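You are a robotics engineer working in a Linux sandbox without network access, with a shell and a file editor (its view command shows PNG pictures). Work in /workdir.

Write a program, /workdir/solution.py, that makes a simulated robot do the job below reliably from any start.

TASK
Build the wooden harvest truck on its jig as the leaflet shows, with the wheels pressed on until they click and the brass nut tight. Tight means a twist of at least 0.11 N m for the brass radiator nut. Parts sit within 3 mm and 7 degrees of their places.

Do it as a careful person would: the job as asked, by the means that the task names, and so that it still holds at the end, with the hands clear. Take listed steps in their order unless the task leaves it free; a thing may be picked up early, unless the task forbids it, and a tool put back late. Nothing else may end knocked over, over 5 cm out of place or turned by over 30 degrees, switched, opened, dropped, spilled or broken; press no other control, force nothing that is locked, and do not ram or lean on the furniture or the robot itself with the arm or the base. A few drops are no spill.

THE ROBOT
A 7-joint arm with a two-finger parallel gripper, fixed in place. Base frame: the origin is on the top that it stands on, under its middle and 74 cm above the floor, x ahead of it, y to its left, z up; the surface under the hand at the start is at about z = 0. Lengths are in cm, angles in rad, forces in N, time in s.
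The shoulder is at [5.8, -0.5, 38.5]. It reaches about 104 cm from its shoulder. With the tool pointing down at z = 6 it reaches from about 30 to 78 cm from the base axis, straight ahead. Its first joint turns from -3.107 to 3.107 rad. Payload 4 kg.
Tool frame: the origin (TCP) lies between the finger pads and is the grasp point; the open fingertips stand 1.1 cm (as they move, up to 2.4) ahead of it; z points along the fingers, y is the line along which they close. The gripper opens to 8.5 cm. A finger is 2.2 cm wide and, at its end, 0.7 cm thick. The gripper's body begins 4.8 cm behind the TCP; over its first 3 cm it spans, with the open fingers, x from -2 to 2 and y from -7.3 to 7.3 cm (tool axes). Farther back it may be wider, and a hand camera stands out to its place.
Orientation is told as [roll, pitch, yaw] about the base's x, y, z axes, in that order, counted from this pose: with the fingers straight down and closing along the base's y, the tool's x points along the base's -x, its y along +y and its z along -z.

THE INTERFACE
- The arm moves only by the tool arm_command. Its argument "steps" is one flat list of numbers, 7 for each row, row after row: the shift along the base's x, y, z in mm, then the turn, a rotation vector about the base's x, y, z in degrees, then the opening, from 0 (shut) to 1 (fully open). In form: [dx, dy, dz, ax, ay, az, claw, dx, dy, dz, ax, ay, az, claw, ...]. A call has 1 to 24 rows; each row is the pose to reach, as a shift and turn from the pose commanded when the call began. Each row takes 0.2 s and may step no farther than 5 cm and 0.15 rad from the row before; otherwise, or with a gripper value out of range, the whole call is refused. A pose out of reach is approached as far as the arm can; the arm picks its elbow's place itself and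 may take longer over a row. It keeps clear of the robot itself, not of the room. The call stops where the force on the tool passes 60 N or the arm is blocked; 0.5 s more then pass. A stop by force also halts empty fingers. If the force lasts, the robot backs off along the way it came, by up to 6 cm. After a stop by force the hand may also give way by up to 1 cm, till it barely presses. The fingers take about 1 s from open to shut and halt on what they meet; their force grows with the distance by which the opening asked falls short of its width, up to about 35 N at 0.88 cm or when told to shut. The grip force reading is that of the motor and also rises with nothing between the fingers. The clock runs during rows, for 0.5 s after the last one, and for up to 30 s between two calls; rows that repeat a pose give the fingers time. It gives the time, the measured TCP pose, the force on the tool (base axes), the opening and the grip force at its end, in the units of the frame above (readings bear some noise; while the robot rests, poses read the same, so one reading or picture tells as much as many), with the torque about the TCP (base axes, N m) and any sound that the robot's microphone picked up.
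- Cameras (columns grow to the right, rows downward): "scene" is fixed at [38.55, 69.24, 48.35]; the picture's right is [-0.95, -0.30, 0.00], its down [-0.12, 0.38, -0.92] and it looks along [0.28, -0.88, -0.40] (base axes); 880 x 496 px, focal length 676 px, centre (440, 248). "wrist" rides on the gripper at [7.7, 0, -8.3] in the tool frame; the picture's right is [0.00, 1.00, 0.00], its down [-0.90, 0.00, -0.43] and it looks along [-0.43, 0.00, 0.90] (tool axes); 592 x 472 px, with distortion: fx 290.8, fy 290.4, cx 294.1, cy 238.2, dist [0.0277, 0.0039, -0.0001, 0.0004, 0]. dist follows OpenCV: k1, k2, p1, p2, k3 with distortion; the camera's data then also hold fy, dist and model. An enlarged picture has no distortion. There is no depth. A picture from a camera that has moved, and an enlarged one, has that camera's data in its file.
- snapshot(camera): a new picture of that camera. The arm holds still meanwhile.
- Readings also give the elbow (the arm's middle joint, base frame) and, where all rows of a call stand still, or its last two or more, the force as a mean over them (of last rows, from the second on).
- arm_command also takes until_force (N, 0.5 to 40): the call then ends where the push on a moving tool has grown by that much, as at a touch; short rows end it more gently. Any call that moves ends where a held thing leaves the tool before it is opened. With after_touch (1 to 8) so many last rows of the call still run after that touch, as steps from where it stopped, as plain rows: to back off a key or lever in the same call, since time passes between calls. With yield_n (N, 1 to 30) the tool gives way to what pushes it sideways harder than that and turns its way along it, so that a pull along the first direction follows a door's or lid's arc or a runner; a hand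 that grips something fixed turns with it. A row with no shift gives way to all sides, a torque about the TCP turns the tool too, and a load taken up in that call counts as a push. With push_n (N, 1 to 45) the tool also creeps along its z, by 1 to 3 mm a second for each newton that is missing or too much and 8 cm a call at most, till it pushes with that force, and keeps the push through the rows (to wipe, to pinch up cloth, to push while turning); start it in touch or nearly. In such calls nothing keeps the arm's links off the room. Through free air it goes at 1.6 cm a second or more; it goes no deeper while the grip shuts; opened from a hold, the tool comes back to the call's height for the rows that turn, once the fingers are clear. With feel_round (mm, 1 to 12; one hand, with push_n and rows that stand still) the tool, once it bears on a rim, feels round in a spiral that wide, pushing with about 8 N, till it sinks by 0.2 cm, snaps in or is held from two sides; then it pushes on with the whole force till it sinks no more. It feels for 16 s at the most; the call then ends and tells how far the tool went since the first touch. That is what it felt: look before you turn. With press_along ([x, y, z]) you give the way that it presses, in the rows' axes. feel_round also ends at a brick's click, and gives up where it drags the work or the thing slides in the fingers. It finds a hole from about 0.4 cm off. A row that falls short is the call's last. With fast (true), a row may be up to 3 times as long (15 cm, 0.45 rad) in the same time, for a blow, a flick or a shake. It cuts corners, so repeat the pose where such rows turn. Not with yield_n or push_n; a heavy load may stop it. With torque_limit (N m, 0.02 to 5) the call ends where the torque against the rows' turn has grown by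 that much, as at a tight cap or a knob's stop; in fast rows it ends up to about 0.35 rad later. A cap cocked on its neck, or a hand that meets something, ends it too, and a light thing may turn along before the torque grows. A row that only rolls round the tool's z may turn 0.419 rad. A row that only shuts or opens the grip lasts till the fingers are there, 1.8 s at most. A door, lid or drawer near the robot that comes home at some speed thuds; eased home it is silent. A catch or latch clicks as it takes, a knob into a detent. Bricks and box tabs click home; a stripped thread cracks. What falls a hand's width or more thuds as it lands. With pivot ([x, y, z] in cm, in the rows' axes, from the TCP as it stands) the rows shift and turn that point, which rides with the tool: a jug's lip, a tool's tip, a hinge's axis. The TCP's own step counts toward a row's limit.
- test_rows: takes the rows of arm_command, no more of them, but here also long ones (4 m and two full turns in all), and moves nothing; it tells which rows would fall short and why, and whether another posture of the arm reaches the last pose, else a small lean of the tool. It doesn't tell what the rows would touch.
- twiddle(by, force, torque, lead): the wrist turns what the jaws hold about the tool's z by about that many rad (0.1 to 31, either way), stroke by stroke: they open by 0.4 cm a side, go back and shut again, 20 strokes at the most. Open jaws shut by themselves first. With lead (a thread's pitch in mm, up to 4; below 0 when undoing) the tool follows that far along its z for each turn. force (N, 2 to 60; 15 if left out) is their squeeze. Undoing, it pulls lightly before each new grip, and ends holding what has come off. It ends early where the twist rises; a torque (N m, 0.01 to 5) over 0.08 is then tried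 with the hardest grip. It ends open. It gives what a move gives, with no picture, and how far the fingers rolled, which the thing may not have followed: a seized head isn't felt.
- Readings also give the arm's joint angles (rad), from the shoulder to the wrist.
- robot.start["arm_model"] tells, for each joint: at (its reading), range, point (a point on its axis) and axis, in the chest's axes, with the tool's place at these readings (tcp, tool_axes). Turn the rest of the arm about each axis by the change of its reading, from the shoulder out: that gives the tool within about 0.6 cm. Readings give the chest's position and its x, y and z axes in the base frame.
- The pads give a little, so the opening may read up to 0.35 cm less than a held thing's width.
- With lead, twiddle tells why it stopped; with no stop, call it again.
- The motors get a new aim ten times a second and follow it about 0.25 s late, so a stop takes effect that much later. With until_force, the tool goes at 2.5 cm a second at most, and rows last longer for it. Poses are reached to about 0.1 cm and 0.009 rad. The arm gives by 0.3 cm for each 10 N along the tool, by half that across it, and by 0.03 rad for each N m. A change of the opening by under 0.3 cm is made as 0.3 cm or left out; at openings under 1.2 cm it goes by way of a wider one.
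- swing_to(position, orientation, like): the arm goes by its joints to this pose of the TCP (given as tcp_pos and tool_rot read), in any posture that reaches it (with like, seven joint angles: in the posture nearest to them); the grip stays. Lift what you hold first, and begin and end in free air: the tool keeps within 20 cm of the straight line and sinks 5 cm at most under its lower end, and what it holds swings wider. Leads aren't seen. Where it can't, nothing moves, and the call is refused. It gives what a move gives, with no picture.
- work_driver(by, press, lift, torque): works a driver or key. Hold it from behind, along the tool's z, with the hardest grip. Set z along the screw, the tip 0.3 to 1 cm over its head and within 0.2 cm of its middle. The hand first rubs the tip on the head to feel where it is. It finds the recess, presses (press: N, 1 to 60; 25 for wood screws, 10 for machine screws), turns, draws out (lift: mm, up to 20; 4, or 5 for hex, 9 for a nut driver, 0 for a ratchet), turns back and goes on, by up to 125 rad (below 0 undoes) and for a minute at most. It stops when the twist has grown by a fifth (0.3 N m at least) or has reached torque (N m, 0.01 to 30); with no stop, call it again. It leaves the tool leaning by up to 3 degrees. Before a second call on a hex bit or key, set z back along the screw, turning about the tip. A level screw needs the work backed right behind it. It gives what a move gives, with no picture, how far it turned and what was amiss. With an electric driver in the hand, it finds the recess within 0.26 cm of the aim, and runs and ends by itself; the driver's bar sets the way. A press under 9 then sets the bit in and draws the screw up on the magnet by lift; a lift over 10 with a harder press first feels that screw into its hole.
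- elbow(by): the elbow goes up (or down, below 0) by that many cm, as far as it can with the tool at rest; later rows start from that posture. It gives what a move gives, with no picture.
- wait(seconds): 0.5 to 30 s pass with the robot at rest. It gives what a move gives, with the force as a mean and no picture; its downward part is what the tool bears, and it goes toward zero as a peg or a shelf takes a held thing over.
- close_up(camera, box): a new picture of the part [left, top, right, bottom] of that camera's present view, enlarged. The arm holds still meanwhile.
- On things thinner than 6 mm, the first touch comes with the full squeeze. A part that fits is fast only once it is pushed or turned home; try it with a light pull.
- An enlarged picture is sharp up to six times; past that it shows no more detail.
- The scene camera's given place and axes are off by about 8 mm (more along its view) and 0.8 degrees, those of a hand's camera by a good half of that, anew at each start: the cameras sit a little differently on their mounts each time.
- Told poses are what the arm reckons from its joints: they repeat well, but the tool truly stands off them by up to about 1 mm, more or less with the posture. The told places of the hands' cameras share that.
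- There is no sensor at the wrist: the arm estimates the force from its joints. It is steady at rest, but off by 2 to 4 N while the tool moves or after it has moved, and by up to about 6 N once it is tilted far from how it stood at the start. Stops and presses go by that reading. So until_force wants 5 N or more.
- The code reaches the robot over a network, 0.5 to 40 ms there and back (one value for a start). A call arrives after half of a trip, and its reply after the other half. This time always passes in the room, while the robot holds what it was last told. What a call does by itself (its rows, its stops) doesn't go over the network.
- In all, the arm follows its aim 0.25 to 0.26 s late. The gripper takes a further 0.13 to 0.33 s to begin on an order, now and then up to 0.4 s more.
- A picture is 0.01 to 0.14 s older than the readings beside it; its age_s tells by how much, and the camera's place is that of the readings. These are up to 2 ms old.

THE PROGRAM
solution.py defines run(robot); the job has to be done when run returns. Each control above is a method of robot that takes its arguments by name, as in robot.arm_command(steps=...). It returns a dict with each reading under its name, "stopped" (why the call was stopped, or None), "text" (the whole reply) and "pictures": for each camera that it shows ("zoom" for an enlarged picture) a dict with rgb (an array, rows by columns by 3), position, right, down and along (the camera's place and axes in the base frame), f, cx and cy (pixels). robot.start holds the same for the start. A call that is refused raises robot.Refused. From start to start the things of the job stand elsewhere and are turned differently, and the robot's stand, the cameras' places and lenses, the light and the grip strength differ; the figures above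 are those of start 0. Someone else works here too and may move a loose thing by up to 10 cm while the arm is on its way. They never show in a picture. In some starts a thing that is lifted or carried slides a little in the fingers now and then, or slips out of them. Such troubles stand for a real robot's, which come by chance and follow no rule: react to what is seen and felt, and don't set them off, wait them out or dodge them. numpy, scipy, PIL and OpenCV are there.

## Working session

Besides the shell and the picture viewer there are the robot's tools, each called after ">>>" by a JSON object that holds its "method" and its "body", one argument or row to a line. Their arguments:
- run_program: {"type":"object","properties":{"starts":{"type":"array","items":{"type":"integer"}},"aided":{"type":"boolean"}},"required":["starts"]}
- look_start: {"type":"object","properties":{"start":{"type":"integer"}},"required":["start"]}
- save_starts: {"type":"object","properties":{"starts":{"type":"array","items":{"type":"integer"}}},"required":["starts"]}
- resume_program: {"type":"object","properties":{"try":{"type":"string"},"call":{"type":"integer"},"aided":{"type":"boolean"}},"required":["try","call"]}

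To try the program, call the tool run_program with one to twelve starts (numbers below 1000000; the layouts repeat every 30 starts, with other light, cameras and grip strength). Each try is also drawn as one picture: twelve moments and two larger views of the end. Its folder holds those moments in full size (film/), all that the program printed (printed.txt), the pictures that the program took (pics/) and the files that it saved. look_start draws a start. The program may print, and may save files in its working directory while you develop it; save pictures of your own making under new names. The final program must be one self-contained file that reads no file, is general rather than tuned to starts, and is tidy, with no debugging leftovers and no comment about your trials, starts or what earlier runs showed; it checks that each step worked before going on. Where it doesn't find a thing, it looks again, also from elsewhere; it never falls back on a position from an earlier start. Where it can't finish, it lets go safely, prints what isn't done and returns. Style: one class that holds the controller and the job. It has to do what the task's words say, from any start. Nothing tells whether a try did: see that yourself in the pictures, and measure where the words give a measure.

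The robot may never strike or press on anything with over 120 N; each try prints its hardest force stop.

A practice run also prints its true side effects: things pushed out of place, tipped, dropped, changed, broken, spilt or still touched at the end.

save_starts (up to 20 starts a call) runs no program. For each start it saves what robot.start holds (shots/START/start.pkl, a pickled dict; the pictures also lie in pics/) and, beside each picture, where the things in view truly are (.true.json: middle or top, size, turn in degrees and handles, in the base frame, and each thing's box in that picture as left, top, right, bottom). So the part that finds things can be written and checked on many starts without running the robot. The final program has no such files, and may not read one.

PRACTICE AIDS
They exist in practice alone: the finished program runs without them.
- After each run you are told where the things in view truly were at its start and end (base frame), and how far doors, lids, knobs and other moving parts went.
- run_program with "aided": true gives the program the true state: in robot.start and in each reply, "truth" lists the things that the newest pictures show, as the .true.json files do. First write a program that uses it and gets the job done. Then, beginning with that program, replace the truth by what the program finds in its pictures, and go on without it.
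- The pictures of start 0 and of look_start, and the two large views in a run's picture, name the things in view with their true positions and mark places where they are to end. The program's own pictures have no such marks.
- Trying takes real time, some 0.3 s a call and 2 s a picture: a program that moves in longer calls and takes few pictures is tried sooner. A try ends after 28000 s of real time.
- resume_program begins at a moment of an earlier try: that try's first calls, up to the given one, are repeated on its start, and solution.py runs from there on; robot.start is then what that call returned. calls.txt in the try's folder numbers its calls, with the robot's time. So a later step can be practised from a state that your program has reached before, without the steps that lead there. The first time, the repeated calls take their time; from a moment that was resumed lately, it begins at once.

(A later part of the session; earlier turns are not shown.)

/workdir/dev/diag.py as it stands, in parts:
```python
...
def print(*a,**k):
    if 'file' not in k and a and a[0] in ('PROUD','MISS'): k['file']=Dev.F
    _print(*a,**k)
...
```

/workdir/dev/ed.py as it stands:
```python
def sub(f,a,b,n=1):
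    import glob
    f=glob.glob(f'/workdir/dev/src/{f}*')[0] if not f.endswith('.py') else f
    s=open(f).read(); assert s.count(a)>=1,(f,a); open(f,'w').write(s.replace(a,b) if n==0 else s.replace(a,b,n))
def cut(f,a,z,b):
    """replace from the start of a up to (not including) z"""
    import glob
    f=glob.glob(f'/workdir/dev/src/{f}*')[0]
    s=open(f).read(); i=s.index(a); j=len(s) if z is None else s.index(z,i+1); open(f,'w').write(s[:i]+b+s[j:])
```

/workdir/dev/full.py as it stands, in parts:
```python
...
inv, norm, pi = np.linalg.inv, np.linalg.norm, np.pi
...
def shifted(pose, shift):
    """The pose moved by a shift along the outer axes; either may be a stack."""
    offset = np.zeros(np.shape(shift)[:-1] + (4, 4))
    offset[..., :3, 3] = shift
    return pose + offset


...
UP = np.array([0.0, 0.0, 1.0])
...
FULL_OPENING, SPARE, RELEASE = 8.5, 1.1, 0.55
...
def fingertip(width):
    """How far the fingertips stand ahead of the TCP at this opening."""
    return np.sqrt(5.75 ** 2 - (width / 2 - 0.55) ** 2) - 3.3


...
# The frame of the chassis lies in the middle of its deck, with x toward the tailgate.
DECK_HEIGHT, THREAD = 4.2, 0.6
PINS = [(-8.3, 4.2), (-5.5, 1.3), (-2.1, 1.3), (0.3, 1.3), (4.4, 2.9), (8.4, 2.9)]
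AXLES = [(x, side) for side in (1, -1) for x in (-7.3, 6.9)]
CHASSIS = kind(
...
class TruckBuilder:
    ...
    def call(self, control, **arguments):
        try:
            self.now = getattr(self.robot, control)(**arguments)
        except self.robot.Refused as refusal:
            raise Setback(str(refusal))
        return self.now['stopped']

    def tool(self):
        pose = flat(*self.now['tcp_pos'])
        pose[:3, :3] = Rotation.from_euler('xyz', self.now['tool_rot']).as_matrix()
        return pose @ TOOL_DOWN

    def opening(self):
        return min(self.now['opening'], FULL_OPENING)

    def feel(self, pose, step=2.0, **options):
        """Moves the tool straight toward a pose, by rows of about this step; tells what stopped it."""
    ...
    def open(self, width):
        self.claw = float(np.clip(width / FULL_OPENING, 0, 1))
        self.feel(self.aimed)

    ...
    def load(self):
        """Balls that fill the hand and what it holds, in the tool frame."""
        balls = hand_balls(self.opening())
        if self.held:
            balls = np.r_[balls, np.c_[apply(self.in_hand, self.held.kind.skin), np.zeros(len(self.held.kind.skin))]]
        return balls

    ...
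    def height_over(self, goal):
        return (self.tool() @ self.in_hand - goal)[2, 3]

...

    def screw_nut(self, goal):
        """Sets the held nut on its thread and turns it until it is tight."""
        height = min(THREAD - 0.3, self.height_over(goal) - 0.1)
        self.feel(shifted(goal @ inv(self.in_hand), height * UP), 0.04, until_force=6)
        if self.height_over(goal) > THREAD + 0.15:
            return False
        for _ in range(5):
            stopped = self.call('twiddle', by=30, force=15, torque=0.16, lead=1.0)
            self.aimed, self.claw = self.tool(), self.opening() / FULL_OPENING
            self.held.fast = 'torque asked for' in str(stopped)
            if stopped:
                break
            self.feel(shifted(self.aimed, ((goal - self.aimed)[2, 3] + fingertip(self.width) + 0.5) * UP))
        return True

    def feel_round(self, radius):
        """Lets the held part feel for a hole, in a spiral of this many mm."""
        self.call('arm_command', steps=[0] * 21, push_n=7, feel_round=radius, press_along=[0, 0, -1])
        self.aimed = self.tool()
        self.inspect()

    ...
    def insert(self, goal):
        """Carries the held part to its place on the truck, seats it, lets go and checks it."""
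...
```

```bash
cd /workdir; grep " Q " runs/037_start33/diag.txt | cut -d']' -f2- | cut -c1-230
```

```text
 Q start 4.0
 Q by -0.8 asked 1 nut 44.0 z 10.51 | ['fingers rolled: -0.803']
 Q by 3 asked 0.07 nut 11.0 z 10.47 | ['fingers rolled: 0.541', 'stopped: the twist at the wrist rose to the torque asked for']
 Q by -0.8 asked 1 nut 57.0 z 10.48 | ['fingers rolled: -0.803']
 Q by 3 asked 0.09 nut 13.0 z 10.56 | ['fingers rolled: 0.716', 'stopped: the twist at the wrist rose to the torque asked for']
 Q by -0.8 asked 1 nut 58.0 z 10.55 | ['fingers rolled: -0.803']
 Q by 3 asked 0.11 nut 8.0 z 10.55 | ['fingers rolled: 0.716', 'stopped: the twist at the wrist rose to the torque asked for']
 Q by -0.8 asked 1 nut 53.0 z 10.52 | ['fingers rolled: -0.803']
 Q by 3 asked 0.13 nut 5.0 z 10.51 | ['fingers rolled: 0.733', 'stopped: the twist at the wrist rose to the torque asked for']
 Q by -0.8 asked 1 nut 44.0 z 10.53 | ['fingers rolled: -0.803']
 Q by 3 asked 0.16 nut 7.0 z 10.54 | ['fingers rolled: 0.559', 'stopped: the twist at the wrist rose to the torque asked for']
 Q by 3 asked 0.16 nut 3.0 z 10.46 | ['fingers rolled: 0.017', 'stopped: the twist at the wrist rose to the torque asked for']
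 Q by 3 asked 0.2 nut 3.0 z 10.45 | ['fingers rolled: 0.035', 'stopped: the twist at the wrist rose to the torque asked for']
 Q by 3 asked 0.25 nut 3.0 z 10.39 | ['fingers rolled: 3.002']
 Q by 3 asked 0.3 nut 2.0 z 10.59 | ['fingers rolled: 3.002']
 Q by 3 asked 0.5 nut 2.0 z 10.51 | ['fingers rolled: 3.002']
```

```bash
cd /workdir; cat > /tmp/s.py <<'E'
import pickle,glob,numpy as np,re
out=[]
for r in sorted(glob.glob('runs/03[12]_start*'))+sorted(glob.glob('runs/027_start*')):
    L=pickle.load(open(r+'/log.pkl','rb')); g=[l['read']['grip_force'] for l in L if l['held']=='nut']
    c=[l.split(']')[0][1:].split()[0] for l in open(r+'/diag.txt') if 'torque asked' in l]
    if g: out.append((round(float(np.median(g)),1),r[5:],c[:1]))
print(sorted(out))
E
python3 /tmp/s.py
```

```text
[(24.6, '027_start10', ['384']), (25.0, '031_start11', ['283']), (25.3, '032_start33', ['269']), (26.6, '031_start19', ['265']), (27.8, '032_start40', ['306']), (28.2, '031_start6', ['289']), (28.7, '027_start17', ['304']), (28.7, '027_start31', ['298']), (29.2, '032_start38', ['343']), (29.6, '032_start37', ['264']), (30.5, '032_start34', ['346']), (31.6, '031_start16', ['286']), (31.7, '027_start7', ['259']), (33.7, '031_start12', ['318']), (34.2, '027_start12', ['357']), (35.2, '031_start0', ['259']), (35.6, '031_start5', ['304']), (35.9, '027_start5', []), (36.9, '027_start4', ['347']), (37.6, '031_start1', ['268']), (37.7, '032_start47', ['312']), (38.8, '031_start15', ['311']), (39.3, '032_start45', ['282']), (40.2, '032_start35', ['287']), (41.6, '031_start18', ['303']), (41.8, '032_start43', ['284']), (42.7, '027_start2', ['363']), (42.9, '027_start8', ['317']), (42.9, '032_start39', ['295']), (43.7, '032_start32', ['326']), (43.8, '032_start44', ['285']), (44.8, '027_start3', ['302'])]
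```

```bash
cd /workdir; python3 - <<'E'
s=open('dev/resume.txt').read().replace('032_start33 269','032_start44 285')
s=s.replace("""for tq in (0.07,0.09,0.11,0.13,0.16):
    tw(-0.8,1); tw(3,tq)
for tq in (0.16,0.2,0.25,0.3,0.5): tw(3,tq)""","""for tq in (0.07,0.11,0.11,0.16,0.16):
    tw(-0.8,1); tw(3,tq)
for tq in (0.2,0.2,0.25,0.3,0.4,0.6): tw(1,tq)""")
open('dev/resume.txt','w').write(s)
E
```

```text
(no output)
```

>>> {"method": "resume_program", "body": {
  "try": "032_start44",
  "call": 285,
  "aided": true
}}

```text
start 44: the program ran to its end; ended at 845 s after 67 calls; force stops 0; side effects: none; picture: runs/038_start44/film.png
truly, at the start (base frame, cm): teal truck hood middle [84.6, -26.8, 1.7], turned -161.0 degrees; teal truck cab middle [79.3, 0.6, 3.3], turned 155.0 degrees; slatted truck side middle [25.7, -11.7, 2.7], turned -160.0 degrees; slatted truck side middle [27.0, -15.3, 2.7], turned -160.0 degrees; cream truck tailgate middle [24.4, -8.2, 2.6], turned -70.0 degrees; silver truck grille middle [23.0, -4.6, 2.9], turned -70.0 degrees; little hay bale middle [52.1, -23.3, 0.8], turned -11.0 degrees; orange wooden pumpkin middle [62.4, 0.8, 2.0], turned 61.0 degrees; white wooden pumpkin middle [7.8, -15.4, 2.0], turned -170.0 degrees; wooden truck wheel middle [71.2, -13.3, 3.3], turned 149.0 degrees; wooden truck wheel middle [69.1, -16.7, 3.3], turned 149.0 degrees; wooden truck wheel middle [67.1, -20.1, 3.3], turned 149.0 degrees; wooden truck wheel middle [65.0, -23.6, 3.3], turned 149.0 degrees; brass radiator nut middle [40.6, -17.4, 0.9], turned -52.0 degrees; wooden truck chassis middle [48.1, -7.0, 5.6], turned -180.0 degrees; wheel holder middle [68.2, -18.5, 0.7], turned 149.0 degrees
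truly, at the end (base frame, cm): teal truck hood middle [55.2, -7.2, 5.9], turned 179.0 degrees; teal truck cab middle [49.0, -7.0, 7.5], turned 179.0 degrees; slatted truck side middle [25.7, -11.7, 2.7], turned -160.0 degrees; slatted truck side middle [27.0, -15.3, 2.7], turned -160.0 degrees; cream truck tailgate middle [24.4, -8.2, 2.6], turned -70.0 degrees; silver truck grille middle [59.0, -7.2, 5.3], turned 179.0 degrees; little hay bale middle [52.1, -23.3, 0.8], turned -11.0 degrees; orange wooden pumpkin middle [62.4, 0.8, 2.0], turned 61.0 degrees; white wooden pumpkin middle [7.8, -15.4, 2.0], turned -170.0 degrees; wooden truck wheel middle [41.3, -2.7, 3.5], turned -1.0 degrees; wooden truck wheel middle [55.3, -11.3, 3.5], turned -1.0 degrees; wooden truck wheel middle [41.1, -11.0, 3.5], turned 179.0 degrees; wooden truck wheel middle [55.5, -3.0, 3.5], turned -1.0 degrees; brass radiator nut middle [56.4, -7.1, 8.4], turned -155.0 degrees; wooden truck chassis middle [48.1, -7.0, 5.6], turned 179.0 degrees; wheel holder middle [68.2, -18.5, 0.7], turned 149.0 degrees
```

```bash
cd /workdir; grep " Q " runs/038_start44/diag.txt | cut -d']' -f2- | grep -v "by -0.8" | cut -c1-200
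```

```text
 Q start 33.0
 Q by 3 asked 0.07 nut 39.0 z 10.42 | ['fingers rolled: 0.559', 'stopped: the twist at the wrist rose to the torque asked for']
 Q by 3 asked 0.11 nut -323.0 z 10.44 | ['fingers rolled: 0.733', 'stopped: the twist at the wrist rose to the torque asked for']
 Q by 3 asked 0.11 nut 34.0 z 10.49 | ['fingers rolled: 0.733', 'stopped: the twist at the wrist rose to the torque asked for']
 Q by 3 asked 0.16 nut 28.0 z 10.52 | ['fingers rolled: 0.733', 'stopped: the twist at the wrist rose to the torque asked for']
 Q by 3 asked 0.16 nut 35.0 z 10.54 | ['fingers rolled: 0.541', 'stopped: the twist at the wrist rose to the torque asked for']
 Q by 1 asked 0.2 nut -332.0 z 10.45 | ['fingers rolled: 0.192', 'stopped: the twist at the wrist rose to the torque asked for']
 Q by 1 asked 0.2 nut -332.0 z 10.43 | ['fingers rolled: 0.035', 'stopped: the twist at the wrist rose to the torque asked for']
 Q by 1 asked 0.25 nut -333.0 z 10.4 | ['fingers rolled: 0.279', 'stopped: the twist at the wrist rose to the torque asked for']
 Q by 1 asked 0.3 nut -334.0 z 10.53 | ['fingers rolled: 0.017', 'stopped: the twist at the wrist rose to the torque asked for']
 Q by 1 asked 0.4 nut -334.0 z 10.39 | ['fingers rolled: 0.995']
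 Q by 1 asked 0.6 nut -334.0 z 10.46 | ['fingers rolled: 0.995']
```

```bash
cd /workdir; python3 - <<'E'
import pickle
L=pickle.load(open('runs/038_start44/log.pkl','rb')); print(len(L))
E
cat > dev/resume.txt <<'E'
032_start44 285
d.call('twiddle',by=1,force=15,torque=0.15,lead=1.0); print({k:v for k,v in d.now.items() if k not in ('text','truth','pictures')})
E
```

```text
0
```

>>> {"method": "resume_program", "body": {
  "try": "032_start44",
  "call": 285
}}

```text
start 44: the program ran to its end; ended at 665 s after 1 calls; force stops 0; side effects: none; picture: runs/039_start44/film.png
truly, at the start (base frame, cm): teal truck hood middle [84.6, -26.8, 1.7], turned -161.0 degrees; teal truck cab middle [79.3, 0.6, 3.3], turned 155.0 degrees; slatted truck side middle [25.7, -11.7, 2.7], turned -160.0 degrees; slatted truck side middle [27.0, -15.3, 2.7], turned -160.0 degrees; cream truck tailgate middle [24.4, -8.2, 2.6], turned -70.0 degrees; silver truck grille middle [23.0, -4.6, 2.9], turned -70.0 degrees; little hay bale middle [52.1, -23.3, 0.8], turned -11.0 degrees; orange wooden pumpkin middle [62.4, 0.8, 2.0], turned 61.0 degrees; white wooden pumpkin middle [7.8, -15.4, 2.0], turned -170.0 degrees; wooden truck wheel middle [71.2, -13.3, 3.3], turned 149.0 degrees; wooden truck wheel middle [69.1, -16.7, 3.3], turned 149.0 degrees; wooden truck wheel middle [67.1, -20.1, 3.3], turned 149.0 degrees; wooden truck wheel middle [65.0, -23.6, 3.3], turned 149.0 degrees; brass radiator nut middle [40.6, -17.4, 0.9], turned -52.0 degrees; wooden truck chassis middle [48.1, -7.0, 5.6], turned -180.0 degrees; wheel holder middle [68.2, -18.5, 0.7], turned 149.0 degrees
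truly, at the end (base frame, cm): teal truck hood middle [55.2, -7.1, 5.9], turned 180.0 degrees; teal truck cab middle [49.0, -7.0, 7.5], turned -180.0 degrees; slatted truck side middle [25.7, -11.7, 2.7], turned -160.0 degrees; slatted truck side middle [27.0, -15.3, 2.7], turned -160.0 degrees; cream truck tailgate middle [24.4, -8.2, 2.6], turned -70.0 degrees; silver truck grille middle [59.0, -7.1, 5.3], turned -180.0 degrees; little hay bale middle [52.1, -23.3, 0.8], turned -11.0 degrees; orange wooden pumpkin middle [62.4, 0.8, 2.0], turned 61.0 degrees; white wooden pumpkin middle [7.8, -15.4, 2.0], turned -170.0 degrees; wooden truck wheel middle [41.2, -2.9, 3.5], turned 0.0 degrees; wooden truck wheel middle [55.4, -11.2, 3.5], turned 0.0 degrees; wooden truck wheel middle [41.2, -11.2, 3.5], turned 180.0 degrees; wooden truck wheel middle [55.4, -2.9, 3.5], turned 0.0 degrees; brass radiator nut middle [56.4, -7.0, 8.4], turned -151.0 degrees; wooden truck chassis middle [48.1, -7.0, 5.6], turned 180.0 degrees; wheel holder middle [68.2, -18.5, 0.7], turned 149.0 degrees
{'stopped': 'the twist at the wrist rose to the torque asked for', 'time': 664.6, 'tcp_pos': [56.4, -7.27, 10.46], 'tool_rot': [0.004, 0.009, 1.826], 'wrist_force': [-2.4, -1.6, -1.8], 'mean force': [-2.5, -1.36, -1.84], 'torque': [0.17, 0.03, -0.14], 'opening': 3.16, 'grip_force': 0.1, 'joint angles': [0.052, 0.864, 0.314, 1.641, -0.363, 0.695, -0.876], 'elbow': [38.1, 1.11, 65.68], 'chest position': [-0.01, 0.02, 38.46], 'chest axes': [[1.0, 0.0, 0.0], [0.0, 1.0, 0.0], [0.0, 0.0, 1.0]], 'fingers rolled': 0.035, 'strokes': 2}
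```

```bash
cd /workdir; cat > /tmp/e.py <<'E'
import sys; sys.path.insert(0,'/workdir/dev')
from ed import *
cut('60',"    def screw_nut(","    def feel_round(",'''    def twist(self, angle, torque):
        """Screws the nut on by an angle or until the twist has risen to a torque; tells what stopped it."""
        stopped = self.call('twiddle', by=angle, force=15, torque=torque, lead=1.0)
        self.aimed, self.claw = self.tool(), self.opening() / FULL_OPENING
        return stopped or ''

    def screw_nut(self, goal):
        """Sets the held nut on its thread and turns it until it is tight; tells whether it took the thread.

        The torque is known only roughly, so the nut has to stop a fresh turn at once, and then gets a firmer one.
        """
        nut, height = self.held, min(THREAD - 0.3, self.height_over(goal) - 0.1)
        self.feel(shifted(goal @ inv(self.in_hand), height * UP), 0.04, until_force=6)
        if self.height_over(goal) > THREAD + 0.15:
            return False
        for _ in range(7):
            stopped = self.twist(30, TIGHT)
            if stopped and 'torque asked for' not in stopped:
                break
            nut.fast = bool(stopped) and self.now['fingers rolled'] < 1
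            self.feel(shifted(self.aimed, ((goal - self.aimed)[2, 3] + fingertip(self.width) + 0.5) * UP))
            if nut.fast:
                self.twist(0.6, FIRM)
                break
        return True

''')
sub('20',"DECK_HEIGHT, THREAD = 4.2, 0.6\n","DECK_HEIGHT, THREAD = 4.2, 0.6\nTIGHT, FIRM = 0.15, 0.25  # Twists for the nut, in N m.\n")
E
python3 /tmp/e.py; cp -r dev/src dev/src_v6; awk 'length>120 {print substr(FILENAME,9,2)":"FNR":"$0}' dev/src/*.py
```

```text
20:65:        for aside in np.linspace(x.min() - 0.7, x.max() + 0.7, 9)[1:-1] if np.ptp(x) > 3 else np.linspace(x.min() - 0.8, x.max() + 0.8, 7):
20:68:            depths += [((points @ down).max() - 0.12 - aside * down[0] - 1.1 * abs(down[0])) / down[2] for down, points in floors if down[2] > 0.4]
20:74:                    found += [(axes @ hand @ flat(aside, 0, depth - fingertip(width), yaw), width, cost) for yaw in yaws]
20:86:    spin = np.sign(turn_between(*symmetries[:2]).round(3)) * (len(symmetries) > 2) if len(symmetries) > 1 else np.zeros(3)
20:160:    [box((-4.2, -0.19, 0), (4.2, 0.19, 2.8))] + [box((x - 0.35, -0.35, 0), (x + 0.35, 0.35, 2.8)) for x in (-2.9, 0, 2.9)]
20:169:         [body(turned([(1.75 * (1 - abs(z) ** 3.33) ** 0.3, 1.525 * (1 + z)) for z in np.sin(np.linspace(-1.5, 1.5, 19))])),
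20:171:         [drum(1.75, 0.9, (0, 0, 1.52)), drum(1.2, 1.52, (0, 0, 1.52)), drum(0.25, 0.45, (0, 0, 3.45))], ROUND, (0, 0, 1.3), 0.7,
20:183:    + [ring(0.29, (x, side * y, 0)) for x, y in ((-10.9, 1.4), (3.5, 2.45), (9.3, 2.45), (11.15, 1.2)) for side in (1, -1)]
30:166:            stopped = self.call('swing_to', position=pose[:3, 3].tolist(), orientation=angles.tolist(), like=joints.tolist())
40:7:        return SimpleNamespace(told=told, pose=told @ self.mount_error, focal=picture['f'], image=image, tints=np.log(image) @ TINTS,
40:19:            middle = np.clip(np.add([lens['cx'], lens['cy']], lens['f'] * np.array([x, y]) / max(z, 1)), half, size - half)
40:80:        strips = np.array([self.sample(view.image, across + aside * normals[:, None, ::-1] * [1, -1]) for aside in (-2, 0, 2)])
40:86:        worth = np.sqrt(peak) * np.exp(-0.5 * (steps[2:-2] / span) ** 2) * ((peak >= before) & (peak > after) & (peak > noise[:, None]))
40:93:        return SimpleNamespace(points=apply(inv(pose), points[good]), votes=votes[good] / votes.mean(), count=len(points),
45:30:            covers.append(cv2.GaussianBlur(cover, (0, 0), 0.55 * spread) - cv2.GaussianBlur(cover, (0, 0), 1.5 * spread))
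45:50:                                  for side in (1, -1) for depth in (0.25, min(0.25 + thing.size[:2].min() / 8, 0.7))) / 2 / len(seen)
45:61:            guesses = self.enclose([view], [like], thing, shifted(turns, spot * [1, 1, 0]), np.array(list(product(span, span, [0]))), known)
45:92:        flips = [flip for flip in CUBE if np.abs(np.abs(flip[:3, :3]) @ thing.size - thing.size).max() < 0.2 * thing.size.max()]
45:115:        """How much speaks for a fitted pose: edges found less those missed, the colour, a support and room for the thing."""
45:116:        length = sum(self.match(view, thing, pose, 0.06, known).count / self.project(view, pose[:3, 3])[1][0] for view in views)
45:119:                             (apply(pose, points) for points in (thing.skin, thing.core, (thing.core + thing.middle) / 2)))
45:132:        cost = np.nan_to_num(cost, nan=np.inf, posinf=np.inf).min(1) + 1.5 * np.abs(np.tile(slants, len(headings)) - slants[0])
45:164:        for x, yaw, slant in ((-8, 2.3, 0.25), (8, 1.2, 0.4), (-8, 0.4, -0.1), (8, -0.3, 0.25), (-8, -1.3, -0.1), (8, -2.3, 0.25)):
45:188:        poses = self.chassis @ shifted(about(2, yaw.ravel()), np.c_[x.ravel(), y.ravel(), np.full(x.size, -DECK_HEIGHT)])
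47:3:        held = placed(self.tool() @ self.in_hand, grown(self.held.kind.solids, 0.1)) if self.held not in (None, *but) else []
47:20:        for distance, headings in ((42, np.arange(12) * pi / 6), (34, [2.6, 3.1, 3.6]), (34, [1.1, 1.6, 2.1]), (34, [4.2, 4.7, 5.2])):
47:37:        missing = [(WHEEL_RACK, WHEEL_SLOTS), (PANEL_RACK, PANEL_SLOTS)] + [(loose, []) for loose in (CAB, HOOD, BALE, ORANGE, WHITE, NUT)]
47:68:        """Spots where a lost part may be: first where it was, then patches of its colour, the plainest and nearest first."""
47:76:                low, high = (pick(thing.colours[:, None, :, end], other.kind.colours[..., end]) for end, pick in enumerate((np.maximum, np.minimum)))
47:83:                k = np.argmax([plain / (8 + norm(spot - last)) / 3 ** count for (spot, plain), count in zip(patches, tries)])
47:103:            if not part.lost and sum(self.in_sight(view, apply(part.pose, [part.kind.middle]), self.cover(part))[0] for view in views) > 1:
50:5:        count = sum(((np.abs(tools - pose)[:, :3] * [4, 4, 4, 0.7]).max((1, 2)) < 1 for pose in self.failed), np.zeros(len(tools)))
50:9:        """The cost of each wanted grip for taking a part from a pose or leaving it there, and the part's way round for it."""
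50:18:        cost = np.where(live, 1.5 * np.arccos(np.clip(-slants, -1, 1)) + 5 * np.maximum(slants + 0.65, 0) + np.abs(rolls), np.inf)
50:37:            extra[good] += sum(strain(arm_joints(poses[good, None], SWIVELS)) for poses in (tools, carried[-1], empty[-1])).min(1) / 3
50:39:            for poses, spot in ((empty[-1], pose), (carried[-1], shifted(pose, lift + 3 * UP)), (empty[1], pose)) if good.any() else ():
50:41:                extra[good] += 0.4 * sum(hidden(point, (poses[good] @ CAMERA)[:, :3, 3], grown(others, -0.2)) for point in points)
50:48:        return min(apply(pose - goal @ thing.symmetries, thing.skin) @ goal[:3, :3], key=lambda miss: np.abs(miss).max())
50:59:        points = np.concatenate([apply(goal, np.r_[thing.skin, [thing.middle]]) + 1.3 * share * entry for share in (0, 0.5, 1)])
50:75:            plan = SimpleNamespace(part=part, cost=cost[k], width=grips[1][k], take=starts[k] @ grips[0][k], goal=ends[k], fitting=fitting)
50:79:        """How handy each spot of the table is for a part: well within reach, and away from other things and the edge."""
50:112:                cost = strain(arm_joints(tools[:, None], SWIVELS)).min(1) + np.where(hand_gap(tools, balls, others) > 0.05, 0, np.inf)
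50:116:                    best = SimpleNamespace(part=part, cost=cost.min(), take=tool, goal=None, fitting=False, by=shifts[cost.argmin()])
50:120:        """The first of the fewest moves that take a part to a goal by way of free spots, or just to a free spot; or None."""
50:135:            values = np.array([(self.rate(part, stage, thing.grips, np.isfinite(onward), taking=True)[0] + onward + thing.grips[2]).min()
50:144:        return self.detour(part, MAKESHIFT) or self.detour(part, np.inf) or part is not self.held and self.drag_plan(part)
50:162:            return self.held.kind is thing and not blocking and self.best_move([self.held], goal) or self.put_aside(self.held)
50:163:        parts = [part for part in blocking if part.kind is thing][:1] or [part for part in self.loose() if part.kind is thing and not part.lost]
60:18:            pose, quality = self.refit([self.close_look(thing, part.pose)], thing, guesses, ON_TABLE, solids=self.cover(part))
60:48:                slid, score = self.fit(views, thing, axes @ flat(z=down) @ about(1, turn) @ inv(axes) @ before, SLID, 0.25, axes, solids)
60:215:        """Gets back into free air after a setback, and takes note of a part that has left the hand or a move that has failed."""
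60:256:                    if part.kind is thing and part is not self.held and not part.lost and self.is_home(part, part.pose, goal):
```

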